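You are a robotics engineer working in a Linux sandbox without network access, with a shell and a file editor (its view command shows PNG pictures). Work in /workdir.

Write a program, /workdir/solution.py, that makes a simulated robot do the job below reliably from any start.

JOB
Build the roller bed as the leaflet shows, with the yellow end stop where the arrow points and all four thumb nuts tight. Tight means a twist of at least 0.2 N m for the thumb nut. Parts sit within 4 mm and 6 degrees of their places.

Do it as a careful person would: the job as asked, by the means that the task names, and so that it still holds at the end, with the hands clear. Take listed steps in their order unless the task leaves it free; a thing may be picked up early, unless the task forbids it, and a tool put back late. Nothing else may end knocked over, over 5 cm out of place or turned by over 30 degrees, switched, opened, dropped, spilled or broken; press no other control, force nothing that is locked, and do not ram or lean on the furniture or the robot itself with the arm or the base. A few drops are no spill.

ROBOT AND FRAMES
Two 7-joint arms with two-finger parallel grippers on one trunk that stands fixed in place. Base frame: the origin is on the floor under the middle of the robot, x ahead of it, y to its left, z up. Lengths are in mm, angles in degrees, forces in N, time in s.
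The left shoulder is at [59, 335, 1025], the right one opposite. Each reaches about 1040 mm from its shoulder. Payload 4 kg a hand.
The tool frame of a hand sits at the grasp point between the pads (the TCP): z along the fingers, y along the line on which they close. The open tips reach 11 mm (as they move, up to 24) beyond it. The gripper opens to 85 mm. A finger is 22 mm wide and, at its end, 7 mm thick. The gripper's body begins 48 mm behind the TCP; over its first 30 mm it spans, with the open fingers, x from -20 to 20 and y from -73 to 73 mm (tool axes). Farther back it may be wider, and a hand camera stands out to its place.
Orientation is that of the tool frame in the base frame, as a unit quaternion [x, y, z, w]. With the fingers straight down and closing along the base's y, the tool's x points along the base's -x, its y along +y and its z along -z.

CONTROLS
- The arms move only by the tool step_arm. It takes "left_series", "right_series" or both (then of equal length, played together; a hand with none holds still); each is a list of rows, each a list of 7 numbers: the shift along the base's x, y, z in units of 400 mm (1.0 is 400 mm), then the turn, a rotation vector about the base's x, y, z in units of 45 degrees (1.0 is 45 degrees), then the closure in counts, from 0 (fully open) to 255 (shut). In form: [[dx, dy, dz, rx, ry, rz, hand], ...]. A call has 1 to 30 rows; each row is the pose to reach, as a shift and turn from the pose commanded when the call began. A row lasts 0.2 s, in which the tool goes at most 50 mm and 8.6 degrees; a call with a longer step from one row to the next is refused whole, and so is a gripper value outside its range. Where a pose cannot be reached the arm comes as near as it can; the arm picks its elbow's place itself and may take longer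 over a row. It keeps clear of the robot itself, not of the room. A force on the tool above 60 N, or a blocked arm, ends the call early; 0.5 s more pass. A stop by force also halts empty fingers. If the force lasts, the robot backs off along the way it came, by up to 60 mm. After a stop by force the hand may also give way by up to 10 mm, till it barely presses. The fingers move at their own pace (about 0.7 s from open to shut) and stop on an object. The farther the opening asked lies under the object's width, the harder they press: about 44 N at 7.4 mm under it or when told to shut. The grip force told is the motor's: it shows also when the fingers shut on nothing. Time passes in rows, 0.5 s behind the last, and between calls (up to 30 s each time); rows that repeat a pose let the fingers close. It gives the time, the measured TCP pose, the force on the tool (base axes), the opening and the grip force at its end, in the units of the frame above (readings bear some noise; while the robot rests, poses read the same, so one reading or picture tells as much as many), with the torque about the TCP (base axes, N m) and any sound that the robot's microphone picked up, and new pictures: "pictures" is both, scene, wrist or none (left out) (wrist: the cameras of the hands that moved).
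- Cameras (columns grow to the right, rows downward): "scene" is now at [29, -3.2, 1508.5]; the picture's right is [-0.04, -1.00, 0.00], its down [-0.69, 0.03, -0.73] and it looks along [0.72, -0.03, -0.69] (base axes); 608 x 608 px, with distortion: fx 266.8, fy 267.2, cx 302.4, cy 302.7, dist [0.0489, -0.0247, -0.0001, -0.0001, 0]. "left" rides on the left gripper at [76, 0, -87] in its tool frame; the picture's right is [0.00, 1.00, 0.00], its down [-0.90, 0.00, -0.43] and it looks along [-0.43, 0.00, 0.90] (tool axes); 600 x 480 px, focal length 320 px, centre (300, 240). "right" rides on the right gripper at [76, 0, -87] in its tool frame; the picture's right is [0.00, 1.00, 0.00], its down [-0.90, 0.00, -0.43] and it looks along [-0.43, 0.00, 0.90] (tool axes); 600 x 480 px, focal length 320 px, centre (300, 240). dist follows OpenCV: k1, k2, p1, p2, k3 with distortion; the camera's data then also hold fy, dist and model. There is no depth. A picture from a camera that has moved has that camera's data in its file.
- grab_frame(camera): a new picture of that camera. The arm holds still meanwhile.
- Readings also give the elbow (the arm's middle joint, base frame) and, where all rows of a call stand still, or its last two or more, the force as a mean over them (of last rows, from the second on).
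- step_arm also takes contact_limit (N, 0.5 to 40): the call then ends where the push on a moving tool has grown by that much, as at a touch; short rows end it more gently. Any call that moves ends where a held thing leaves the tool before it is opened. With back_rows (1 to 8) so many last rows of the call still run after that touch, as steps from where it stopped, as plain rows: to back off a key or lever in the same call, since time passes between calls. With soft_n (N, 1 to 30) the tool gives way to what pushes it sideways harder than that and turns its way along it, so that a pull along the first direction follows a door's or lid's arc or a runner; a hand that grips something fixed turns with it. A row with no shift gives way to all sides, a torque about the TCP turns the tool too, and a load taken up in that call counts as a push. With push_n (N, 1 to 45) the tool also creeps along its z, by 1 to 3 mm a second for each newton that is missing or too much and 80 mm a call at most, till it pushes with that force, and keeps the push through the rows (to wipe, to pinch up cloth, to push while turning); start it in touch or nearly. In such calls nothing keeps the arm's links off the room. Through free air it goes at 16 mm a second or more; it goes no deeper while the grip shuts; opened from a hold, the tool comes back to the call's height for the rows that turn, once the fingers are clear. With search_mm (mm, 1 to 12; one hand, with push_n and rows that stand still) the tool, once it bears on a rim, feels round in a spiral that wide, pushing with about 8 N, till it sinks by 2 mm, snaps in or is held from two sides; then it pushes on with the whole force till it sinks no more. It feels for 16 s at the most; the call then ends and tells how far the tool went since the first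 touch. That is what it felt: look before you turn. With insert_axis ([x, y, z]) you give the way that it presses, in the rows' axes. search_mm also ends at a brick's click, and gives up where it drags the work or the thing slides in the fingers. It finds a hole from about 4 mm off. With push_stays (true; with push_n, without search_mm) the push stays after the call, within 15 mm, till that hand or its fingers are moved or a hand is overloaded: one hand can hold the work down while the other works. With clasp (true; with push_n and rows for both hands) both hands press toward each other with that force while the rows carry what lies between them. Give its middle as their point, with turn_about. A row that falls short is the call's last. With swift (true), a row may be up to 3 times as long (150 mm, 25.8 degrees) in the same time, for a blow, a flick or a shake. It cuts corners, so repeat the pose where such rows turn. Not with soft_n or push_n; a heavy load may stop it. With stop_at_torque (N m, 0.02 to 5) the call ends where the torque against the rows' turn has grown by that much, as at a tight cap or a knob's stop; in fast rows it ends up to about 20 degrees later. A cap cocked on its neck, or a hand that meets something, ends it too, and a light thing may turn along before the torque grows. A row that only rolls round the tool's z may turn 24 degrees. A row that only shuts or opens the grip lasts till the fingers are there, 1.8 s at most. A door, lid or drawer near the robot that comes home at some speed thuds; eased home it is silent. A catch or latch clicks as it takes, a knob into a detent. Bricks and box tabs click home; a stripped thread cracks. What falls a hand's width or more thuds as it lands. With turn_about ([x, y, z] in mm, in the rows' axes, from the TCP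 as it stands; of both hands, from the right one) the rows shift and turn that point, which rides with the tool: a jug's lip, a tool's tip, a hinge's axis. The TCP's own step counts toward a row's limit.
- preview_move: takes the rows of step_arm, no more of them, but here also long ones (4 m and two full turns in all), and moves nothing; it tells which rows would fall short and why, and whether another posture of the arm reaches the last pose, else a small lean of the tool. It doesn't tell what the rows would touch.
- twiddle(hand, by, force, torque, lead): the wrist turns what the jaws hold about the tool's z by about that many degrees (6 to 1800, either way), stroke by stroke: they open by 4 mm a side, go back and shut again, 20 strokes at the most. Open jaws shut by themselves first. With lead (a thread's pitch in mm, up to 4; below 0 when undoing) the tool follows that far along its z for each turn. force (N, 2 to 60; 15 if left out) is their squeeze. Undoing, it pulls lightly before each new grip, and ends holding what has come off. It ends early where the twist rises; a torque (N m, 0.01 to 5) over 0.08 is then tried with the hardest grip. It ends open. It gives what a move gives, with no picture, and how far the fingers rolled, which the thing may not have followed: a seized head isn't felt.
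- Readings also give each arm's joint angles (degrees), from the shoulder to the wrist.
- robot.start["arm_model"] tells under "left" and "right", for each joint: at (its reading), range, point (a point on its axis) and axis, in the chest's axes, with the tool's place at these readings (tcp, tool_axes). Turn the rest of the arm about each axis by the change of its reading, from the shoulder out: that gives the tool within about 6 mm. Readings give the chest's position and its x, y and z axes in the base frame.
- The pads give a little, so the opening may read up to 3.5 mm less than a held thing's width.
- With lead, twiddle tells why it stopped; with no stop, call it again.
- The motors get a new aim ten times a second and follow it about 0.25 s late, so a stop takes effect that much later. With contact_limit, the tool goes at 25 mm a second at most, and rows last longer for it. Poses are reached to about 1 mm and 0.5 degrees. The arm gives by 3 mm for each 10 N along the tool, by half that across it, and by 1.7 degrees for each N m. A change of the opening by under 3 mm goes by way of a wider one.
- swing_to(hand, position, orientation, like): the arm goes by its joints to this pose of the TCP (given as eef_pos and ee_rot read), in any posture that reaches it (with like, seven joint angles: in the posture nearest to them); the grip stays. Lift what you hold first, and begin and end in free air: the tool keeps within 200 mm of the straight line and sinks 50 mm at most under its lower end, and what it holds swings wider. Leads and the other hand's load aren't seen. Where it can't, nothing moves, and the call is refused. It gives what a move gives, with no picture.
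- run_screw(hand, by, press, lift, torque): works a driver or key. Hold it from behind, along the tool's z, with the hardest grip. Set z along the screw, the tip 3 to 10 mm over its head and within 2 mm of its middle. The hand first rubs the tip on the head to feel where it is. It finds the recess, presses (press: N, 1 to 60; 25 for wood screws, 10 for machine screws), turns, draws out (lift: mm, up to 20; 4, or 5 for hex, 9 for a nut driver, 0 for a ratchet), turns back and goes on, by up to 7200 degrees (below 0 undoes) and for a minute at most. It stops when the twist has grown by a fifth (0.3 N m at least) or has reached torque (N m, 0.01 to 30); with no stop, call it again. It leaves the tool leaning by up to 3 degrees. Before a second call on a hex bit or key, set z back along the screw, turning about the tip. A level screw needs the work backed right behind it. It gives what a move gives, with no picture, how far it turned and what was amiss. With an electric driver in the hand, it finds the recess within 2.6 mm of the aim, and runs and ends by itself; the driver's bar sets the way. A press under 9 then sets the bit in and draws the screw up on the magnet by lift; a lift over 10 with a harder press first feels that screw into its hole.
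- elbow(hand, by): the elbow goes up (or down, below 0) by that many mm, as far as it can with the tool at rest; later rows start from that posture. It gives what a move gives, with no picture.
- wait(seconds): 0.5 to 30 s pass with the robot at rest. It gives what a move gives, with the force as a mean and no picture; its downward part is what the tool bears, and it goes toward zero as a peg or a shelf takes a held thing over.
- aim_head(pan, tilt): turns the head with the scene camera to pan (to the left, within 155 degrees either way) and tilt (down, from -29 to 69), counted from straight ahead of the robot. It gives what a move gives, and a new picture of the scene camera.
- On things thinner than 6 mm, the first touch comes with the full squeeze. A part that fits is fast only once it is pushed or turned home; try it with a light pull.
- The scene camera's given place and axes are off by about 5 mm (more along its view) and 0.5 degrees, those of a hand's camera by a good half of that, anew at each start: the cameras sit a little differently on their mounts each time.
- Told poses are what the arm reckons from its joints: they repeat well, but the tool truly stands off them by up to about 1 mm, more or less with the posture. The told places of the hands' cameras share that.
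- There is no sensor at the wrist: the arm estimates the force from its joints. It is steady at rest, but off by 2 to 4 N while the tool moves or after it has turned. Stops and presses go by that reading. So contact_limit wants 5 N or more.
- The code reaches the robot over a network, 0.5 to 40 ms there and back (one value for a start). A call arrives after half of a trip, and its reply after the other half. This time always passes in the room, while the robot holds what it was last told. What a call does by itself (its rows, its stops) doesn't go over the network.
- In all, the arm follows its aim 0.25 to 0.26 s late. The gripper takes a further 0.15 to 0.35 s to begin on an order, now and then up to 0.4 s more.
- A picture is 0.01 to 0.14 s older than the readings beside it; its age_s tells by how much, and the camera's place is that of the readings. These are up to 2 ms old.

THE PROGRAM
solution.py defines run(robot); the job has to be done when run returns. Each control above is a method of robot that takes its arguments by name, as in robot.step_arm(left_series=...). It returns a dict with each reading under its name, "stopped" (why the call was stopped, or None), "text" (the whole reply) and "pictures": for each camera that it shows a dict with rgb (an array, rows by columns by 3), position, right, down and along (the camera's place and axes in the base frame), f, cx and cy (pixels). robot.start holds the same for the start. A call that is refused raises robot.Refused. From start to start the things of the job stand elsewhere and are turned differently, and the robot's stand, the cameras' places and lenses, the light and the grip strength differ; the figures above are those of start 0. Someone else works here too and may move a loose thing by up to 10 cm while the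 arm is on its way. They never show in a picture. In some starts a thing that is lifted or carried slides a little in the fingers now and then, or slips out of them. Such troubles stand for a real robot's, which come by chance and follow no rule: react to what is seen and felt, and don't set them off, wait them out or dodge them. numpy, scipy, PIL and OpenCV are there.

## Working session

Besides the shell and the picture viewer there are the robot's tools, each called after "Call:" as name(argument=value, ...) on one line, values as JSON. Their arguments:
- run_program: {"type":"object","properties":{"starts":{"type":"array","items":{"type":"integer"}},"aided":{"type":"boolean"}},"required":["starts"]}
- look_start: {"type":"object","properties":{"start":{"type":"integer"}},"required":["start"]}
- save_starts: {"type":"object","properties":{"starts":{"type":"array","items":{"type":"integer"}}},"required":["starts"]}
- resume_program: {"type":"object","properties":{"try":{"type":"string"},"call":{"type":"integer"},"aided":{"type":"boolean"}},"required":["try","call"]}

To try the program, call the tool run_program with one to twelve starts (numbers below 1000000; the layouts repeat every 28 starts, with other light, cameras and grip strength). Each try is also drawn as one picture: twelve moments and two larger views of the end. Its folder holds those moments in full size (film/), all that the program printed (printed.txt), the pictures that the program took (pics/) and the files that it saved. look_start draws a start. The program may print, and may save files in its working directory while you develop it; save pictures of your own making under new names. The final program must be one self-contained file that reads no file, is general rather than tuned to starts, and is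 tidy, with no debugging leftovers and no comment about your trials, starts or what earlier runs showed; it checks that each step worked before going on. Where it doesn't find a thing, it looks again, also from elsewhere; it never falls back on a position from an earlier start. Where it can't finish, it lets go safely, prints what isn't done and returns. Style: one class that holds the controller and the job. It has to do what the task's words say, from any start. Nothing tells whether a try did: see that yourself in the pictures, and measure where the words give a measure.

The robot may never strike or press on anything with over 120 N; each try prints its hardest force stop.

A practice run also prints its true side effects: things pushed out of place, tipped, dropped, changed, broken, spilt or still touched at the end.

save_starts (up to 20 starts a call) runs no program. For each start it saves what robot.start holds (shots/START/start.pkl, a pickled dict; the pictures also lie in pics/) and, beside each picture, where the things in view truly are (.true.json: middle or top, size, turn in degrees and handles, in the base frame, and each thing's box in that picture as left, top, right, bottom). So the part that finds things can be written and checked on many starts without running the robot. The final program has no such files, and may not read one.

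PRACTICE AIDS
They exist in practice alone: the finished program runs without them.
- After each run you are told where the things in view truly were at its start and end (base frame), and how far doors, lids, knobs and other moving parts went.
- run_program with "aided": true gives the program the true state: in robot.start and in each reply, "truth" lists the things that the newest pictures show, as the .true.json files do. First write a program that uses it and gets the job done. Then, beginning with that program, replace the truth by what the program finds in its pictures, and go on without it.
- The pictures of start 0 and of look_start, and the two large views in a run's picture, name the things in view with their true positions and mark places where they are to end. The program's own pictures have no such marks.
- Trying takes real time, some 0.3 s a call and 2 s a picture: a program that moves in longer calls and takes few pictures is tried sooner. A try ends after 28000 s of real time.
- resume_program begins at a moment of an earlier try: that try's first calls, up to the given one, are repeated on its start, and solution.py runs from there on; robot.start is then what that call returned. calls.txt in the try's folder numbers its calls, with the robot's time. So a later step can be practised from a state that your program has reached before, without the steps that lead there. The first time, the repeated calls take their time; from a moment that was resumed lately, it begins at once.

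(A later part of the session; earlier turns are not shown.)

Call:
run_program(starts=[134,135,136,137,138,139,140,141,142,143,144,145])

```text
start 134: the program ran to its end; ended at 1287 s after 817 calls; force stops 0; side effects: none; picture: runs/036_start134/film.png
truly, at the start (base frame, mm): roller bed base middle [728.0, -38.0, 769.0], turned -91.0 degrees; notched rail middle [698.0, 171.0, 754.0], turned 0.0 degrees; keeper strip middle [742.0, 224.0, 751.0], turned -2.0 degrees; notched rail middle [715.0, -240.0, 754.0], turned -1.0 degrees; keeper strip middle [680.0, -293.0, 751.0], turned -1.0 degrees; roller middle [559.0, 357.0, 759.0], turned -86.0 degrees; roller middle [619.0, 362.0, 759.0], turned -86.0 degrees; roller middle [678.0, 366.0, 759.0], turned -86.0 degrees; roller middle [547.0, -458.0, 759.0], turned -85.0 degrees; roller middle [607.0, -453.0, 759.0], turned -85.0 degrees; roller middle [667.0, -448.0, 759.0], turned -85.0 degrees; end stop middle [572.0, 19.0, 756.0], turned -116.0 degrees; thumb nut middle [773.0, 303.0, 749.0], turned 11.0 degrees; thumb nut middle [869.0, 345.0, 749.0], turned 8.0 degrees; thumb nut middle [750.0, -354.0, 749.0], turned 16.0 degrees; thumb nut middle [780.0, -442.0, 749.0], turned 24.0 degrees
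truly, at the end (base frame, mm): roller bed base middle [645.0, -20.0, 769.0], turned -93.0 degrees; notched rail middle [570.0, -16.0, 766.0], turned -93.0 degrees; keeper strip middle [720.0, -23.0, 791.0], turned -93.0 degrees; notched rail middle [720.0, -23.0, 766.0], turned 87.0 degrees; keeper strip middle [571.0, -16.0, 791.0], turned 88.0 degrees; roller middle [647.0, 5.0, 775.0], turned -3.0 degrees; roller middle [649.0, 52.0, 775.0], turned -3.0 degrees; roller middle [650.0, 101.0, 775.0], turned -3.0 degrees; roller middle [643.0, -43.0, 775.0], turned 178.0 degrees; roller middle [642.0, -91.0, 775.0], turned 177.0 degrees; roller middle [640.0, -139.0, 775.0], turned 177.0 degrees; end stop middle [639.0, -164.0, 800.0], turned -3.0 degrees; thumb nut middle [577.0, 128.0, 793.0], turned -51.0 degrees; thumb nut middle [727.0, 122.0, 793.0], turned -54.0 degrees; thumb nut middle [564.0, -161.0, 797.0], turned -46.0 degrees; thumb nut middle [714.0, -168.0, 797.0], turned -39.0 degrees
A nut is tight, with a twist of about 0.54 N m.
A nut is tight, with a twist of about 0.46 N m.
A nut is tight, with a twist of about 0.48 N m.
A nut is tight, with a twist of about 0.45 N m.
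The roller bed is built and its four nuts are tight.

start 135: the program ran to its end; ended at 1400 s after 941 calls; force stops 0; side effects: none; picture: runs/036_start135/film.png
truly, at the start (base frame, mm): roller bed base middle [704.0, -33.0, 769.0], turned -92.0 degrees; notched rail middle [698.0, 192.0, 754.0], turned 2.0 degrees; keeper strip middle [700.0, 237.0, 751.0], turned 0.0 degrees; notched rail middle [754.0, -245.0, 754.0], turned 0.0 degrees; keeper strip middle [678.0, -291.0, 751.0], turned 1.0 degrees; roller middle [573.0, 358.0, 759.0], turned -74.0 degrees; roller middle [630.0, 375.0, 759.0], turned -74.0 degrees; roller middle [688.0, 392.0, 759.0], turned -74.0 degrees; roller middle [561.0, -411.0, 759.0], turned -94.0 degrees; roller middle [620.0, -415.0, 759.0], turned -94.0 degrees; roller middle [680.0, -420.0, 759.0], turned -94.0 degrees; end stop middle [550.0, 12.0, 756.0], turned -84.0 degrees; thumb nut middle [765.0, 294.0, 749.0], turned 17.0 degrees; thumb nut middle [881.0, -347.0, 749.0], turned 23.0 degrees; thumb nut middle [828.0, -405.0, 749.0], turned -7.0 degrees; roller rest middle [630.0, 375.0, 745.0], turned -74.0 degrees
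truly, at the end (base frame, mm): roller bed base middle [643.0, -27.0, 769.0], turned -92.0 degrees; notched rail middle [569.0, -25.0, 766.0], turned -92.0 degrees; keeper strip middle [719.0, -29.0, 791.0], turned -92.0 degrees; notched rail middle [719.0, -29.0, 766.0], turned 88.0 degrees; keeper strip middle [569.0, -24.0, 791.0], turned 88.0 degrees; roller middle [645.0, -4.0, 775.0], turned -2.0 degrees; roller middle [647.0, 44.0, 775.0], turned -2.0 degrees; roller middle [648.0, 92.0, 775.0], turned -2.0 degrees; roller middle [643.0, -51.0, 775.0], turned 178.0 degrees; roller middle [642.0, -99.0, 775.0], turned 178.0 degrees; roller middle [641.0, -147.0, 775.0], turned 178.0 degrees; end stop middle [639.0, -172.0, 800.0], turned -2.0 degrees; thumb nut middle [573.0, 120.0, 793.0], turned -17.0 degrees; thumb nut middle [723.0, 115.0, 793.0], turned -31.0 degrees; thumb nut middle [714.0, -175.0, 797.0], turned -28.0 degrees; thumb nut middle [564.0, -170.0, 797.0], turned -62.0 degrees
A nut is tight, with a twist of about 0.48 N m.
Setback: the nut isn't where it was.
A nut is tight, with a twist of about 0.44 N m.
A nut is tight, with a twist of about 0.48 N m.
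A nut is tight, with a twist of about 0.54 N m.
The roller bed is built and its four nuts are tight.

start 136: the program ran to its end; ended at 1331 s after 833 calls; force stops 0; side effects: none; picture: runs/036_start136/film.png
truly, at the start (base frame, mm): roller bed base middle [706.0, -35.0, 769.0], turned -96.0 degrees; notched rail middle [688.0, 180.0, 754.0], turned 4.0 degrees; keeper strip middle [692.0, 238.0, 751.0], turned -3.0 degrees; notched rail middle [707.0, -242.0, 754.0], turned 0.0 degrees; keeper strip middle [717.0, -281.0, 751.0], turned -1.0 degrees; roller middle [569.0, 431.0, 759.0], turned -112.0 degrees; roller middle [625.0, 408.0, 759.0], turned -112.0 degrees; roller middle [681.0, 386.0, 759.0], turned -112.0 degrees; roller middle [578.0, -421.0, 759.0], turned -81.0 degrees; roller middle [637.0, -412.0, 759.0], turned -81.0 degrees; roller middle [697.0, -403.0, 759.0], turned -81.0 degrees; end stop middle [530.0, -72.0, 756.0], turned -90.0 degrees; thumb nut middle [760.0, 287.0, 749.0], turned 0.0 degrees; thumb nut middle [882.0, 339.0, 749.0], turned -30.0 degrees; thumb nut middle [786.0, -344.0, 749.0], turned 8.0 degrees; thumb nut middle [879.0, -369.0, 749.0], turned 12.0 degrees
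truly, at the end (base frame, mm): roller bed base middle [641.0, -28.0, 769.0], turned -92.0 degrees; notched rail middle [566.0, -25.0, 766.0], turned -92.0 degrees; keeper strip middle [716.0, -29.0, 791.0], turned -92.0 degrees; notched rail middle [717.0, -30.0, 766.0], turned 88.0 degrees; keeper strip middle [567.0, -25.0, 791.0], turned 88.0 degrees; roller middle [644.0, 44.0, 775.0], turned -2.0 degrees; roller middle [646.0, 93.0, 775.0], turned -2.0 degrees; roller middle [638.0, -147.0, 775.0], turned -2.0 degrees; roller middle [641.0, -51.0, 775.0], turned 178.0 degrees; roller middle [643.0, -3.0, 775.0], turned 178.0 degrees; roller middle [640.0, -99.0, 775.0], turned 178.0 degrees; end stop middle [637.0, -172.0, 800.0], turned -2.0 degrees; thumb nut middle [571.0, 120.0, 793.0], turned -44.0 degrees; thumb nut middle [721.0, 115.0, 793.0], turned -67.0 degrees; thumb nut middle [562.0, -170.0, 797.0], turned -29.0 degrees; thumb nut middle [712.0, -175.0, 797.0], turned -40.0 degrees
Setback: the nut isn't where it was.
A nut is tight, with a twist of about 0.47 N m.
A nut is tight, with a twist of about 0.51 N m.
A nut is tight, with a twist of about 0.53 N m.
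A nut is tight, with a twist of about 0.49 N m.
The roller bed is built and its four nuts are tight.

start 137: the program ran to its end; ended at 1371 s after 859 calls; force stops 0; side effects: none; picture: runs/036_start137/film.png
truly, at the start (base frame, mm): roller bed base middle [693.0, -34.0, 769.0], turned -84.0 degrees; notched rail middle [675.0, 184.0, 754.0], turned 0.0 degrees; keeper strip middle [686.0, 231.0, 751.0], turned 2.0 degrees; notched rail middle [692.0, -241.0, 754.0], turned 3.0 degrees; keeper strip middle [700.0, -287.0, 751.0], turned 0.0 degrees; roller middle [557.0, 417.0, 759.0], turned -108.0 degrees; roller middle [614.0, 398.0, 759.0], turned -108.0 degrees; roller middle [671.0, 379.0, 759.0], turned -108.0 degrees; roller middle [568.0, -406.0, 759.0], turned -85.0 degrees; roller middle [628.0, -401.0, 759.0], turned -85.0 degrees; roller middle [687.0, -396.0, 759.0], turned -85.0 degrees; end stop middle [549.0, -19.0, 756.0], turned -92.0 degrees; thumb nut middle [752.0, 303.0, 749.0], turned 11.0 degrees; thumb nut middle [873.0, 352.0, 749.0], turned 28.0 degrees; thumb nut middle [839.0, -370.0, 749.0], turned -20.0 degrees; roller rest middle [614.0, 398.0, 745.0], turned -108.0 degrees
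truly, at the end (base frame, mm): roller bed base middle [647.0, -30.0, 769.0], turned -86.0 degrees; notched rail middle [573.0, -36.0, 766.0], turned -86.0 degrees; keeper strip middle [572.0, -36.0, 791.0], turned -86.0 degrees; notched rail middle [722.0, -24.0, 766.0], turned 94.0 degrees; keeper strip middle [721.0, -24.0, 791.0], turned 94.0 degrees; roller middle [642.0, 41.0, 775.0], turned 4.0 degrees; roller middle [638.0, 89.0, 775.0], turned 4.0 degrees; roller middle [657.0, -150.0, 775.0], turned 4.0 degrees; roller middle [649.0, -54.0, 775.0], turned -176.0 degrees; roller middle [644.0, -6.0, 775.0], turned -176.0 degrees; roller middle [653.0, -101.0, 775.0], turned -176.0 degrees; end stop middle [658.0, -174.0, 800.0], turned 4.0 degrees; thumb nut middle [561.0, 109.0, 793.0], turned -24.0 degrees; thumb nut middle [711.0, 120.0, 793.0], turned -13.0 degrees; thumb nut middle [732.0, -169.0, 797.0], turned -58.0 degrees; thumb nut middle [582.0, -180.0, 797.0], turned -42.0 degrees
Setback: the keeper slipped out of the fingers.
Setback: the nut isn't where it was.
A nut is tight, with a twist of about 0.48 N m.
A nut is tight, with a twist of about 0.48 N m.
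A nut is tight, with a twist of about 0.48 N m.
A nut is tight, with a twist of about 0.41 N m.
The roller bed is built and its four nuts are tight.

start 138: the program ran to its end; ended at 1379 s after 876 calls; force stops 0; side effects: none; picture: runs/036_start138/film.png
truly, at the start (base frame, mm): roller bed base middle [708.0, -10.0, 769.0], turned -89.0 degrees; notched rail middle [684.0, 188.0, 754.0], turned 0.0 degrees; keeper strip middle [721.0, 245.0, 751.0], turned -1.0 degrees; notched rail middle [677.0, -217.0, 754.0], turned 0.0 degrees; keeper strip middle [685.0, -265.0, 751.0], turned 3.0 degrees; roller middle [571.0, 434.0, 759.0], turned -118.0 degrees; roller middle [624.0, 406.0, 759.0], turned -118.0 degrees; roller middle [677.0, 379.0, 759.0], turned -118.0 degrees; roller middle [547.0, -410.0, 759.0], turned -82.0 degrees; roller middle [607.0, -402.0, 759.0], turned -82.0 degrees; roller middle [666.0, -394.0, 759.0], turned -82.0 degrees; end stop middle [580.0, -10.0, 756.0], turned -87.0 degrees; thumb nut middle [818.0, 310.0, 749.0], turned 0.0 degrees; thumb nut middle [776.0, 361.0, 749.0], turned 2.0 degrees; thumb nut middle [769.0, -321.0, 749.0], turned -25.0 degrees; thumb nut middle [740.0, -439.0, 749.0], turned 1.0 degrees
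truly, at the end (base frame, mm): roller bed base middle [648.0, -13.0, 769.0], turned -90.0 degrees; notched rail middle [574.0, -12.0, 766.0], turned -90.0 degrees; keeper strip middle [724.0, -13.0, 791.0], turned -90.0 degrees; notched rail middle [724.0, -12.0, 766.0], turned 90.0 degrees; keeper strip middle [574.0, -12.0, 791.0], turned 90.0 degrees; roller middle [648.0, 59.0, 775.0], turned 0.0 degrees; roller middle [648.0, 107.0, 775.0], turned 0.0 degrees; roller middle [649.0, -132.0, 775.0], turned 0.0 degrees; roller middle [648.0, -36.0, 775.0], turned 180.0 degrees; roller middle [650.0, 12.0, 775.0], turned -180.0 degrees; roller middle [649.0, -84.0, 775.0], turned -180.0 degrees; end stop middle [649.0, -157.0, 800.0], turned 0.0 degrees; thumb nut middle [723.0, 132.0, 793.0], turned -35.0 degrees; thumb nut middle [573.0, 132.0, 793.0], turned -16.0 degrees; thumb nut middle [723.0, -158.0, 797.0], turned -67.0 degrees; thumb nut middle [573.0, -158.0, 797.0], turned -60.0 degrees
A nut is tight, with a twist of about 0.47 N m.
A nut is tight, with a twist of about 0.51 N m.
A nut is tight, with a twist of about 0.51 N m.
Setback: the nut slipped out of the fingers.
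A nut is tight, with a twist of about 0.48 N m.
The roller bed is built and its four nuts are tight.

start 139: the program ran to its end; ended at 1374 s after 878 calls; force stops 0; side effects: none; picture: runs/036_start139/film.png
truly, at the start (base frame, mm): roller bed base middle [685.0, -15.0, 769.0], turned -94.0 degrees; notched rail middle [682.0, 188.0, 754.0], turned 0.0 degrees; keeper strip middle [708.0, 240.0, 751.0], turned -3.0 degrees; notched rail middle [678.0, -222.0, 754.0], turned -3.0 degrees; keeper strip middle [692.0, -291.0, 751.0], turned -4.0 degrees; roller middle [542.0, 359.0, 759.0], turned -92.0 degrees; roller middle [602.0, 357.0, 759.0], turned -92.0 degrees; roller middle [662.0, 355.0, 759.0], turned -92.0 degrees; roller middle [558.0, -434.0, 759.0], turned -110.0 degrees; roller middle [614.0, -454.0, 759.0], turned -110.0 degrees; roller middle [671.0, -475.0, 759.0], turned -110.0 degrees; end stop middle [552.0, 30.0, 756.0], turned -86.0 degrees; thumb nut middle [798.0, 307.0, 749.0], turned 24.0 degrees; thumb nut middle [757.0, 380.0, 749.0], turned 28.0 degrees; thumb nut middle [736.0, -350.0, 749.0], turned 24.0 degrees; thumb nut middle [799.0, -346.0, 749.0], turned -6.0 degrees
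truly, at the end (base frame, mm): roller bed base middle [647.0, -11.0, 769.0], turned -93.0 degrees; notched rail middle [572.0, -7.0, 766.0], turned -92.0 degrees; keeper strip middle [722.0, -14.0, 791.0], turned -93.0 degrees; notched rail middle [721.0, -14.0, 766.0], turned 87.0 degrees; keeper strip middle [572.0, -7.0, 791.0], turned 87.0 degrees; roller middle [650.0, 61.0, 775.0], turned -2.0 degrees; roller middle [652.0, 109.0, 775.0], turned -3.0 degrees; roller middle [642.0, -130.0, 775.0], turned -3.0 degrees; roller middle [645.0, -34.0, 775.0], turned 177.0 degrees; roller middle [649.0, 14.0, 775.0], turned 178.0 degrees; roller middle [644.0, -82.0, 775.0], turned 177.0 degrees; end stop middle [641.0, -155.0, 800.0], turned -3.0 degrees; thumb nut middle [728.0, 131.0, 793.0], turned -11.0 degrees; thumb nut middle [578.0, 137.0, 793.0], turned 11.0 degrees; thumb nut middle [565.0, -152.0, 797.0], turned -15.0 degrees; thumb nut middle [715.0, -159.0, 797.0], turned -27.0 degrees
Setback: the rail isn't where it was.
A nut is tight, with a twist of about 0.44 N m.
A nut is tight, with a twist of about 0.35 N m.
A nut is tight, with a twist of about 0.37 N m.
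A nut is tight, with a twist of about 0.41 N m.
The roller bed is built and its four nuts are tight.

start 140: the program ran to its end; ended at 404 s after 206 calls; force stops 0; side effects: none; picture: runs/036_start140/film.png
truly, at the start (base frame, mm): roller bed base middle [684.0, -26.0, 769.0], turned -91.0 degrees; notched rail middle [688.0, 181.0, 754.0], turned -2.0 degrees; keeper strip middle [682.0, 251.0, 751.0], turned -1.0 degrees; notched rail middle [701.0, -227.0, 754.0], turned -3.0 degrees; keeper strip middle [773.0, -280.0, 751.0], turned 1.0 degrees; roller middle [547.0, 381.0, 759.0], turned -91.0 degrees; roller middle [607.0, 381.0, 759.0], turned -91.0 degrees; roller middle [667.0, 380.0, 759.0], turned -91.0 degrees; roller middle [568.0, -440.0, 759.0], turned -74.0 degrees; roller middle [626.0, -423.0, 759.0], turned -74.0 degrees; roller middle [683.0, -407.0, 759.0], turned -74.0 degrees; end stop middle [546.0, 15.0, 756.0], turned -96.0 degrees; thumb nut middle [821.0, 299.0, 749.0], turned 4.0 degrees; thumb nut middle [750.0, 376.0, 749.0], turned 15.0 degrees; thumb nut middle [826.0, -367.0, 749.0], turned -19.0 degrees; thumb nut middle [769.0, -368.0, 749.0], turned 12.0 degrees
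truly, at the end (base frame, mm): roller bed base middle [684.0, -26.0, 769.0], turned -91.0 degrees; notched rail middle [688.0, 198.0, 750.0], turned -1.0 degrees; keeper strip middle [682.0, 251.0, 751.0], turned -1.0 degrees; notched rail middle [701.0, -227.0, 754.0], turned -3.0 degrees; keeper strip middle [773.0, -280.0, 751.0], turned 1.0 degrees; roller middle [547.0, 381.0, 759.0], turned -91.0 degrees; roller middle [607.0, 381.0, 759.0], turned -91.0 degrees; roller middle [667.0, 380.0, 759.0], turned -91.0 degrees; roller middle [568.0, -440.0, 759.0], turned -74.0 degrees; roller middle [626.0, -423.0, 759.0], turned -74.0 degrees; roller middle [683.0, -407.0, 759.0], turned -74.0 degrees; end stop middle [546.0, 15.0, 756.0], turned -96.0 degrees; thumb nut middle [750.0, 376.0, 749.0], turned 15.0 degrees; thumb nut middle [826.0, -367.0, 749.0], turned -19.0 degrees; thumb nut middle [769.0, -368.0, 749.0], turned 12.0 degrees; roller rest middle [607.0, 381.0, 745.0], turned -91.0 degrees
Setback: the rail slipped out of the fingers.
Setback: the rail isn't in the fingers as it was taken.
Setback: the rail isn't in the fingers as it was taken.
Setback: the rail isn't in the fingers as it was taken.
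Setback: the rail isn't in the fingers as it was taken.
Setback: the rail isn't in the fingers as it was taken.
Not done: 2 x rail, 6 x roller, 2 x keeper, 1 x stop, 4 x nut

start 141: the program ran to its end; ended at 1370 s after 916 calls; force stops 0; side effects: none; picture: runs/036_start141/film.png
truly, at the start (base frame, mm): roller bed base middle [705.0, -26.0, 769.0], turned -93.0 degrees; notched rail middle [673.0, 178.0, 754.0], turned 1.0 degrees; keeper strip middle [722.0, 242.0, 751.0], turned 1.0 degrees; notched rail middle [708.0, -244.0, 754.0], turned 2.0 degrees; keeper strip middle [686.0, -292.0, 751.0], turned -2.0 degrees; roller middle [559.0, 405.0, 759.0], turned -90.0 degrees; roller middle [619.0, 404.0, 759.0], turned -90.0 degrees; roller middle [679.0, 404.0, 759.0], turned -90.0 degrees; roller middle [561.0, -470.0, 759.0], turned -65.0 degrees; roller middle [615.0, -445.0, 759.0], turned -65.0 degrees; roller middle [670.0, -419.0, 759.0], turned -65.0 degrees; end stop middle [554.0, -48.0, 756.0], turned -88.0 degrees; thumb nut middle [660.0, 294.0, 749.0], turned 10.0 degrees; thumb nut middle [744.0, 290.0, 749.0], turned 0.0 degrees; thumb nut middle [782.0, -355.0, 749.0], turned 5.0 degrees; thumb nut middle [881.0, -376.0, 749.0], turned -27.0 degrees
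truly, at the end (base frame, mm): roller bed base middle [649.0, -6.0, 769.0], turned -93.0 degrees; notched rail middle [574.0, -2.0, 766.0], turned -93.0 degrees; keeper strip middle [724.0, -10.0, 791.0], turned -93.0 degrees; notched rail middle [724.0, -10.0, 766.0], turned 87.0 degrees; keeper strip middle [574.0, -2.0, 791.0], turned 87.0 degrees; roller middle [651.0, 18.0, 775.0], turned -3.0 degrees; roller middle [653.0, 66.0, 775.0], turned -3.0 degrees; roller middle [656.0, 113.0, 775.0], turned -3.0 degrees; roller middle [647.0, -30.0, 775.0], turned 177.0 degrees; roller middle [646.0, -77.0, 775.0], turned 177.0 degrees; roller middle [644.0, -125.0, 775.0], turned 177.0 degrees; end stop middle [642.0, -151.0, 800.0], turned -3.0 degrees; thumb nut middle [582.0, 143.0, 793.0], turned -13.0 degrees; thumb nut middle [732.0, 134.0, 793.0], turned -56.0 degrees; thumb nut middle [566.0, -147.0, 797.0], turned -57.0 degrees; thumb nut middle [716.0, -155.0, 797.0], turned -61.0 degrees
A nut is tight, with a twist of about 0.35 N m.
A nut is tight, with a twist of about 0.33 N m.
A nut is tight, with a twist of about 0.44 N m.
A nut is tight, with a twist of about 0.32 N m.
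The roller bed is built and its four nuts are tight.

start 142: the program ran to its end; ended at 1416 s after 980 calls; force stops 0; side effects: none; picture: runs/036_start142/film.png
truly, at the start (base frame, mm): roller bed base middle [697.0, -41.0, 769.0], turned -89.0 degrees; notched rail middle [683.0, 170.0, 754.0], turned 1.0 degrees; keeper strip middle [685.0, 216.0, 751.0], turned 0.0 degrees; notched rail middle [720.0, -244.0, 754.0], turned -2.0 degrees; keeper strip middle [711.0, -294.0, 751.0], turned 0.0 degrees; roller middle [554.0, 375.0, 759.0], turned -84.0 degrees; roller middle [614.0, 381.0, 759.0], turned -84.0 degrees; roller middle [673.0, 388.0, 759.0], turned -84.0 degrees; roller middle [562.0, -437.0, 759.0], turned -107.0 degrees; roller middle [620.0, -455.0, 759.0], turned -107.0 degrees; roller middle [677.0, -472.0, 759.0], turned -107.0 degrees; end stop middle [572.0, -84.0, 756.0], turned -95.0 degrees; thumb nut middle [790.0, 292.0, 749.0], turned -36.0 degrees; thumb nut middle [758.0, 347.0, 749.0], turned 27.0 degrees; thumb nut middle [884.0, -345.0, 749.0], turned -9.0 degrees; thumb nut middle [769.0, -374.0, 749.0], turned -32.0 degrees
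truly, at the end (base frame, mm): roller bed base middle [647.0, -33.0, 769.0], turned -90.0 degrees; notched rail middle [572.0, -32.0, 766.0], turned -90.0 degrees; keeper strip middle [722.0, -35.0, 791.0], turned -90.0 degrees; notched rail middle [722.0, -34.0, 766.0], turned 90.0 degrees; keeper strip middle [572.0, -32.0, 791.0], turned 90.0 degrees; roller middle [648.0, -10.0, 775.0], turned 0.0 degrees; roller middle [647.0, 39.0, 775.0], turned 0.0 degrees; roller middle [648.0, 87.0, 775.0], turned 0.0 degrees; roller middle [645.0, -57.0, 775.0], turned 180.0 degrees; roller middle [647.0, -105.0, 775.0], turned 180.0 degrees; roller middle [647.0, -153.0, 775.0], turned 179.0 degrees; end stop middle [645.0, -178.0, 800.0], turned 0.0 degrees; thumb nut middle [573.0, 112.0, 793.0], turned -84.0 degrees; thumb nut middle [723.0, 111.0, 793.0], turned -10.0 degrees; thumb nut middle [721.0, -179.0, 797.0], turned -39.0 degrees; thumb nut middle [571.0, -178.0, 797.0], turned -69.0 degrees
Setback: the roller slipped out of the fingers.
A nut is tight, with a twist of about 0.51 N m.
A nut is tight, with a twist of about 0.43 N m.
A nut is tight, with a twist of about 0.37 N m.
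A nut is tight, with a twist of about 0.31 N m.
The roller bed is built and its four nuts are tight.

start 143: the program ran to its end; ended at 1583 s after 1082 calls; force stops 0; side effects: none; picture: runs/036_start143/film.png
truly, at the start (base frame, mm): roller bed base middle [690.0, -32.0, 769.0], turned -94.0 degrees; notched rail middle [777.0, 189.0, 754.0], turned -3.0 degrees; keeper strip middle [778.0, 239.0, 751.0], turned -2.0 degrees; notched rail middle [689.0, -235.0, 754.0], turned 0.0 degrees; keeper strip middle [703.0, -284.0, 751.0], turned 1.0 degrees; roller middle [556.0, 401.0, 759.0], turned -102.0 degrees; roller middle [614.0, 388.0, 759.0], turned -102.0 degrees; roller middle [673.0, 375.0, 759.0], turned -102.0 degrees; roller middle [555.0, -462.0, 759.0], turned -78.0 degrees; roller middle [614.0, -449.0, 759.0], turned -78.0 degrees; roller middle [672.0, -436.0, 759.0], turned -78.0 degrees; end stop middle [540.0, -41.0, 756.0], turned -103.0 degrees; thumb nut middle [779.0, 293.0, 749.0], turned 22.0 degrees; thumb nut middle [866.0, 291.0, 749.0], turned 14.0 degrees; thumb nut middle [834.0, -364.0, 749.0], turned -8.0 degrees; thumb nut middle [756.0, -356.0, 749.0], turned 4.0 degrees
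truly, at the end (base frame, mm): roller bed base middle [625.0, -15.0, 769.0], turned -86.0 degrees; notched rail middle [550.0, -21.0, 766.0], turned -85.0 degrees; keeper strip middle [700.0, -9.0, 791.0], turned -86.0 degrees; notched rail middle [700.0, -9.0, 766.0], turned 94.0 degrees; keeper strip middle [551.0, -21.0, 791.0], turned 95.0 degrees; roller middle [624.0, 9.0, 775.0], turned 4.0 degrees; roller middle [619.0, 56.0, 775.0], turned 4.0 degrees; roller middle [614.0, 105.0, 775.0], turned 4.0 degrees; roller middle [627.0, -38.0, 775.0], turned -176.0 degrees; roller middle [632.0, -86.0, 775.0], turned -176.0 degrees; roller middle [635.0, -134.0, 775.0], turned -176.0 degrees; end stop middle [637.0, -159.0, 800.0], turned 4.0 degrees; thumb nut middle [539.0, 123.0, 793.0], turned 0.0 degrees; thumb nut middle [689.0, 135.0, 793.0], turned -19.0 degrees; thumb nut middle [711.0, -154.0, 797.0], turned -38.0 degrees; thumb nut middle [562.0, -166.0, 797.0], turned -19.0 degrees
A nut is tight, with a twist of about 0.32 N m.
A nut is tight, with a twist of about 0.37 N m.
A nut is tight, with a twist of about 0.29 N m.
Setback: the left hand was stopped: stopped in row 2 (left hand): the arm was blocked (hand on something outside); the commanded pose is now the measured one.
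A nut is tight, with a twist of about 0.32 N m.
The roller bed is built and its four nuts are tight.

start 144: the program ran to its end; ended at 1266 s after 837 calls; force stops 0; side effects: none; picture: runs/036_start144/film.png
truly, at the start (base frame, mm): roller bed base middle [716.0, -19.0, 769.0], turned -89.0 degrees; notched rail middle [722.0, 181.0, 754.0], turned 3.0 degrees; keeper strip middle [754.0, 239.0, 751.0], turned -4.0 degrees; notched rail middle [717.0, -228.0, 754.0], turned 1.0 degrees; keeper strip middle [692.0, -293.0, 751.0], turned 2.0 degrees; roller middle [573.0, 387.0, 759.0], turned -73.0 degrees; roller middle [630.0, 405.0, 759.0], turned -73.0 degrees; roller middle [687.0, 423.0, 759.0], turned -73.0 degrees; roller middle [565.0, -436.0, 759.0], turned -104.0 degrees; roller middle [624.0, -450.0, 759.0], turned -104.0 degrees; roller middle [682.0, -464.0, 759.0], turned -104.0 degrees; end stop middle [553.0, 45.0, 756.0], turned -89.0 degrees; thumb nut middle [762.0, 299.0, 749.0], turned -15.0 degrees; thumb nut middle [832.0, 310.0, 749.0], turned 28.0 degrees; thumb nut middle [848.0, -352.0, 749.0], turned 16.0 degrees; thumb nut middle [753.0, -418.0, 749.0], turned 5.0 degrees
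truly, at the end (base frame, mm): roller bed base middle [648.0, -13.0, 769.0], turned -91.0 degrees; notched rail middle [573.0, -11.0, 766.0], turned -91.0 degrees; keeper strip middle [722.0, -13.0, 791.0], turned -91.0 degrees; notched rail middle [723.0, -13.0, 766.0], turned 89.0 degrees; keeper strip middle [573.0, -11.0, 791.0], turned 89.0 degrees; roller middle [647.0, 12.0, 775.0], turned -1.0 degrees; roller middle [648.0, 60.0, 775.0], turned -1.0 degrees; roller middle [648.0, 107.0, 775.0], turned -1.0 degrees; roller middle [646.0, -36.0, 775.0], turned 179.0 degrees; roller middle [647.0, -84.0, 775.0], turned 179.0 degrees; roller middle [647.0, -132.0, 775.0], turned 179.0 degrees; end stop middle [645.0, -157.0, 800.0], turned -1.0 degrees; thumb nut middle [575.0, 134.0, 793.0], turned -46.0 degrees; thumb nut middle [725.0, 131.0, 793.0], turned -2.0 degrees; thumb nut middle [720.0, -159.0, 797.0], turned -53.0 degrees; thumb nut middle [570.0, -156.0, 797.0], turned -57.0 degrees
A nut is tight, with a twist of about 0.33 N m.
A nut is tight, with a twist of about 0.50 N m.
A nut is tight, with a twist of about 0.44 N m.
A nut is tight, with a twist of about 0.46 N m.
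The roller bed is built and its four nuts are tight.

start 145: the program ran to its end; ended at 1272 s after 807 calls; force stops 0; side effects: none; picture: runs/036_start145/film.png
truly, at the start (base frame, mm): roller bed base middle [703.0, -18.0, 769.0], turned -83.0 degrees; notched rail middle [739.0, 194.0, 754.0], turned 2.0 degrees; keeper strip middle [700.0, 237.0, 751.0], turned 0.0 degrees; notched rail middle [673.0, -248.0, 754.0], turned 0.0 degrees; keeper strip middle [700.0, -287.0, 751.0], turned 0.0 degrees; roller middle [570.0, 407.0, 759.0], turned -104.0 degrees; roller middle [628.0, 392.0, 759.0], turned -104.0 degrees; roller middle [686.0, 378.0, 759.0], turned -104.0 degrees; roller middle [578.0, -395.0, 759.0], turned -109.0 degrees; roller middle [635.0, -415.0, 759.0], turned -109.0 degrees; roller middle [691.0, -435.0, 759.0], turned -109.0 degrees; end stop middle [527.0, -41.0, 756.0], turned -88.0 degrees; thumb nut middle [819.0, 319.0, 749.0], turned 23.0 degrees; thumb nut middle [765.0, 391.0, 749.0], turned 1.0 degrees; thumb nut middle [812.0, -341.0, 749.0], turned -16.0 degrees; thumb nut middle [762.0, -443.0, 749.0], turned -13.0 degrees
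truly, at the end (base frame, mm): roller bed base middle [647.0, -5.0, 769.0], turned -89.0 degrees; notched rail middle [573.0, -6.0, 766.0], turned -89.0 degrees; keeper strip middle [572.0, -5.0, 791.0], turned -89.0 degrees; notched rail middle [722.0, -3.0, 766.0], turned 91.0 degrees; keeper strip middle [722.0, -3.0, 791.0], turned 91.0 degrees; roller middle [647.0, 67.0, 775.0], turned 1.0 degrees; roller middle [646.0, 115.0, 775.0], turned 1.0 degrees; roller middle [650.0, -124.0, 775.0], turned 1.0 degrees; roller middle [648.0, -28.0, 775.0], turned -179.0 degrees; roller middle [647.0, 20.0, 775.0], turned -179.0 degrees; roller middle [649.0, -76.0, 775.0], turned -179.0 degrees; end stop middle [650.0, -149.0, 800.0], turned 1.0 degrees; thumb nut middle [720.0, 141.0, 793.0], turned -28.0 degrees; thumb nut middle [570.0, 139.0, 793.0], turned -33.0 degrees; thumb nut middle [724.0, -149.0, 797.0], turned -62.0 degrees; thumb nut middle [574.0, -151.0, 797.0], turned -61.0 degrees
Setback: the keeper isn't where it was.
A nut is tight, with a twist of about 0.48 N m.
A nut is tight, with a twist of about 0.46 N m.
A nut is tight, with a twist of about 0.47 N m.
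A nut is tight, with a twist of about 0.47 N m.
The roller bed is built and its four nuts are tight.
```

```bash
cd /workdir; W=150 ./lg 036_start140 40 125 'measure rail|plan|SETBACK|examine' | cut -c1-130 | head -24; echo; n=$(grep "SETBACK" runs/036_start143/log.txt | cut -d' ' -f1); echo $n; grep -n -B14 "SETBACK" runs/036_start143/log.txt | cut -c1-230 | sed -e 's/  */ /g'
```

```text
42 t101 examine rail [687. 187.] 0.84 [686.3 214.9 750.2 179.3 -0.2 269.4]
42 t101 plan
42 t101 plan rail left 15 0.0 [636. 201. 769. -1. -10. 181.] [629. 20. 930. 7. -7. 135.]
44 t132 measure rail 0.89 0 [-1.02 -0.01 -0.37 0. -0.05 0. ]
46 t134 measure rail 0.62 0 [0. -0.09 -0.04 0. -0.03 0. ]
54 t145 measure rail 0.6 104 [-0. 0. 0. 0. 0. 0.]
54 t145 SETBACK the rail isn't in the fingers as it was taken
60 t155 measure rail 0.61 104 [0. 0.53 0.39 -0. -0.2 -0.23]
74 t171 measure rail 0.93 0 [-0.04 -0.02 0.1 -0. -0.01 0. ]
74 t171 measure rail 0.93 0 [-0.11 0.12 0.64 -0. 0.03 -0. ]
74 t171 plan
74 t171 plan rail left 19 0.0 [638. 197. 769. -1. -10. 180.] [629. 20. 930. 7. -7. 135.]
77 t176 measure rail 0.89 0 [-0.31 -0.03 -0.54 0. 0.05 -0. ]
79 t178 measure rail 0.62 0 [-0. -0.12 0.1 0. -0.03 -0. ]
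87 t189 measure rail 0.6 104 [0. 0. 0. -0. -0. 0.]
87 t189 SETBACK the rail isn't in the fingers as it was taken
93 t199 measure rail 0.62 104 [0.12 2.76 0.19 -0.01 -0.28 -2.56]
107 t216 measure rail 0.93 0 [-0.05 0.02 0.12 -0. -0.01 0.01]
107 t216 measure rail 0.91 0 [0.31 0.09 0.85 0. -0.36 -0. ]
107 t216 plan
107 t216 plan rail left 17 0.0 [635. 197. 770. -1. -20. 180.] [627. 21. 931. 14. -14. 133.]
110 t221 measure rail 0.89 0 [-0.23 -0.03 -0.3 -0. 0.23 -0. ]
112 t222 measure rail 0.62 0 [0. -0.16 -0.1 0. -0.02 -0. ]
120 t234 measure rail 0.6 104 [-0. 0. 0. 0. -0. 0.]

1012
1240-1000 t1475 move | l [722.3 116.1 817.4 39. 0. ] e[ 1.9 0.4 -0.8 0.5 -0.1 -0.4] F[1.4, -0.4, 1.5] T[-0.1, -0.32, 0.21] w26.8 J[21, 67, 13, 35, -13, 78, -53]
1241-1001 t1476 move | l [722.3 116.1 817.4 33. 0. ] e[ 1.5 -0. -0.8 0.4 -0. -0.4] F[1.2, 0.0, 0.6] T[-0.46, -0.48, 0.36] w26.8 J[21, 67, 12, 35, -12, 78, -47]
1242-1002 t1476 move | l [722.3 116.1 817.3 27. 0. ] e[ 0.8 -0.5 -0.8 0.2 0.3 -0.3] F[1.0, 0.6, 0.1] T[-0.55, -0.42, 0.23] w26.8 J[20, 67, 11, 34, -11, 79, -41]
1243-1003 t1477 move | l [722.3 116.1 817.3 21. 0. ] e[ 0.4 -0.8 -0.8 0.1 0.1 -0.3] F[-1.0, -2.2, 0.2] T[-0.23, -0.43, -0.01] w26.5 J[20, 67, 10, 35, -10, 79, -35]
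1244-1004 t1478 move | l [722.3 116.1 817.3 15. 0. ] e[ 0.7 -0.6 -0.7 -0.1 -0.2 -0.5] F[2.1, -1.0, 1.4] T[-0.34, -0.18, -0.03] w25.5 J[20, 67, 9, 35, -9, 78, -30]
1245-1005 t1479 move | l [722.3 116.1 817.3 9. 0. ] e[ 0.7 -0.7 -0.7 0.3 0.2 -0.1] F[-0.6, -1.4, -0.2] T[-0.32, -0.14, 0.33] w25.2 J[20, 67, 8, 34, -8, 79, -24]
1246-1006 t1480 move | l [722.3 116.1 817.3 3. 0. ] e[ 0.4 -0.6 -0.8 0.4 0.1 -0.3] F[-2.4, -1.4, -0.9] T[-0.19, -0.57, 0.31] w26.0 J[20, 67, 7, 34, -7, 79, -19]
1247-1007 t1481 move | l [722.3 116.1 817.3 -3. 0. ] e[ 0.5 -0.6 -0.8 0.3 -0.1 -0.3] F[2.0, 0.2, 0.8] T[-0.35, -0.01, 0.34] w26.5 J[19, 67, 6, 35, -6, 78, -13]
1248-1008 t1482 move | l [722.3 116.1 817.2 -9. 0. ] e[ 0.5 -0.6 -0.7 0.4 -0.1 -0.3] F[-2.7, -0.6, 0.9] T[-0.12, -0.53, 0.25] w26.8 J[19, 67, 6, 34, -6, 79, -7]
1249-1009 t1484 move | l [722.3 116.1 817.2 -15. 0. ] e[ 0.6 -0.5 -0.8 0.8 -0.1 -0.5] F[-1.9, -0.5, -1.5] T[-0.12, -0.48, 0.28] w26.8 J[19, 67, 5, 34, -5, 79, -2]
1250-1009 t1484 twists [-0.09 -0.04 -0.07 -0.1 0.07 0.17 0.13 0.25 0.38 0.3 0.39 0.09 -0.02 0.08 -0.04 0.01 0.11 0.35 0.27 0.26 0.28 0.17 0.02 -0.04 0.25 0.28 0.24 0.24 0.36] 0.14 0.42 23.8 TIGHT
1251-1010 t1485 grip | l [722.3 116.1 817.2 -15. 0. ] e[ 1. 1.7 -1.3 0.5 -0.1 -0.5] F[-1.2, 5.4, -3.6] T[-0.54, -0.43, 0.3] w30.0 J[19, 67, 4, 34, -5, 79, -1]
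1252-1011 t1486 move | l [722.3 116.1 842.2 -15. 0. ] e[ -2.9 3.8 -25.6 0.6 1.4 -0.2] F[3.3, 4.4, -11.1] T[-0.42, -0.62, 0.62] w29.5 J[19, 68, 4, 33, -4, 81, -2]
1253-1012 t1488 move | l [722.3 116.1 866.4 -15. 0. ] e[ -7.6 9.9 -50.1 1.6 2.8 0.4] F[-4.8, 4.1, -3.5] T[-0.48, -0.45, 0.23] w37.2 J[18, 68, 5, 31, -4, 83, -2] STOP stopped in row 2 (left hand): the arm was blocked (ha
1254:1012 t1488 SETBACK the left hand was stopped: stopped in row 2 (left hand): the arm was blocked (hand on something outside); the commanded pose is now the measured one
```

```bash
cd /workdir && W=200 ./lg 036_start143 1012 1032 | sed -e 's/  */ /g' | cut -c1-200; grep -n " t14[0-9][0-9] " runs/036_start143/log.txt | grep -E "gap|base|twists" | sed -e 's/  */ /g' | cut -c1-110 | tail -8; ls runs/036_start143/film; ls runs/036_start143/v09[6-9]* runs/036_start143/v10* | xargs -n1 basename | tr '\n' ' '
```

```text
1012 t1488 move | l [722.3 116.1 866.4 -15. 0. ] e[-7.6 9.9 -50.1 1.6 2.8 0.4] F[-4.8, 4.1, -3.5] w37.2 STOP row 2 (left hand): the arm was blocked (hand on something outside)
1012 t1488 SETBACK the left hand was stopped: row 2 (left hand): the arm was blocked (hand on something outside)
1013 t1490 grip | l [714.7 126. 816.3 -13.4 2.8] e[1. 3.5 -1.2 0.2 -0.2 -0.3] F[-3.0, 5.9, -3.0] w44.5
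1014 t1491 move | l [714.7 126. 910. -13.4 2.8] e[-13.2 10.3 -93.8 1.2 6.3 0.4] F[-5.7, 2.8, -4.8] w44.8 STOP row 4 (left hand): the arm was blocked (hand on something outside)
1015 t1496 move | l [701.5 136.3 910. -12.3 9.1] e[-14.6 6. -93.1 1.2 4.9 0.7] F[-3.3, 4.5, -1.9] w44.8 STOP row 4 (left hand): the arm was blocked (hand on something outside)
1016 t1497 grip | r [520. -430. 1000. 0. -10.] e[0.2 0. -0.3 0.2 0.2 0.1] F[-1.3, -1.0, 1.3] w46.0
1017 t1498 move | r [520. -430. 1000. 0. -10.] e[0.2 0. -0.3 0.2 0.2 0.1] F[-1.2, -1.0, 1.4] w46.0
1018 t1499 move | r [520. -430. 1000. 0. -10.] e[0.2 0. -0.3 0.2 0.2 0.1] F[-1.1, -0.9, 1.3] w46.0
1018 t1499 CHECKPOINT stock
1021 t1509 move | l [530. 250. 1110. 0. -27.] e[-0.2 0.1 -0.1 -0.2 0.2 0.1] F[-0.5, 2.7, 0.5] w84.8 | r [530. -290. 1110. 0. -27.] e[-0.3 0.2 -0.1 0.4 0.1 -0.1] F[-0.2, -0.8, -0.6] w84.8
1023 t1509 base again [0.39 0.89 0.63 0.89 0.68] [-10.7 -17.8 1.1 0. 0. 6.6]
1023 t1509 measure nut 0.55 0 [0. 0. 0. -0. -0. 0.]
1024 t1515 move | l [530. 250. 1110. 0. -27.] e[-0.2 0. -0.2 -0.2 0.2 0.1] F[-1.3, 2.9, 1.2] w84.8 | r [530. -290. 1110. 0. -27.] e[-0.3 0.2 -0.1 0.4 0.1 -0.1] F[0.2, -0.5, -0.7] w84.8
1026 t1515 suspect nut [7.93 0.76] [687. 136. 789. -85. -1. 0.]
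1027 t1521 move | r [520. -430. 1000. 0. -10.] e[-0.4 -0.4 -0.3 -0.1 0. 0.2] F[1.4, -0.8, -1.6] w84.8
1028 t1523 move | l [647.3 136.3 910. 0. -27. ] e[0.2 0.3 -0.2 -0.1 0. 0. ] F[-1.6, 1.4, 1.9] w84.8
1030 t1525 move | l [637.3 251.3 910. 0. -27. ] e[0.5 0.7 0.7 -0.1 -0.1 0. ] F[0.2, 1.7, -0.3] w84.8
1032 t1526 move | l [537.3 136.3 910. 0. -27. ] e[-0. 0. 0.7 -0.1 -0.1 0. ] F[-1.3, 2.0, 0.8] w84.8
1207:970 t1436 twists [-0.04 0.02 0.05 -0.03 0.04 -0.08 0.12 -0.05 -0.07 -0.07 0.12 -0.04 -0.04 0.1 0.07 -0.08
1216:978 t1451 base 276 [0.83 0.72] [-0.06 0.04 0.34 0.01 -0. 0.07]
1218:978 t1451 gap -0.21 None
1250:1009 t1484 twists [-0.09 -0.04 -0.07 -0.1 0.07 0.17 0.13 0.25 0.38 0.3 0.39 0.09 -0.02 0.08 -0.04 0.01 0.
00_0s.png
01_60s.png
02_101s.png
03_163s.png
04_263s.png
05_366s.png
06_566s.png
07_738s.png
08_908s.png
09_1118s.png
10_1307s.png
11_1583s.png
v0978.pkl v1022.pkl v1023.pkl v1025.pkl v1026.pkl v1029.pkl v1031.pkl v1033.pkl v1035.pkl v1038.pkl v1076.pkl 
```

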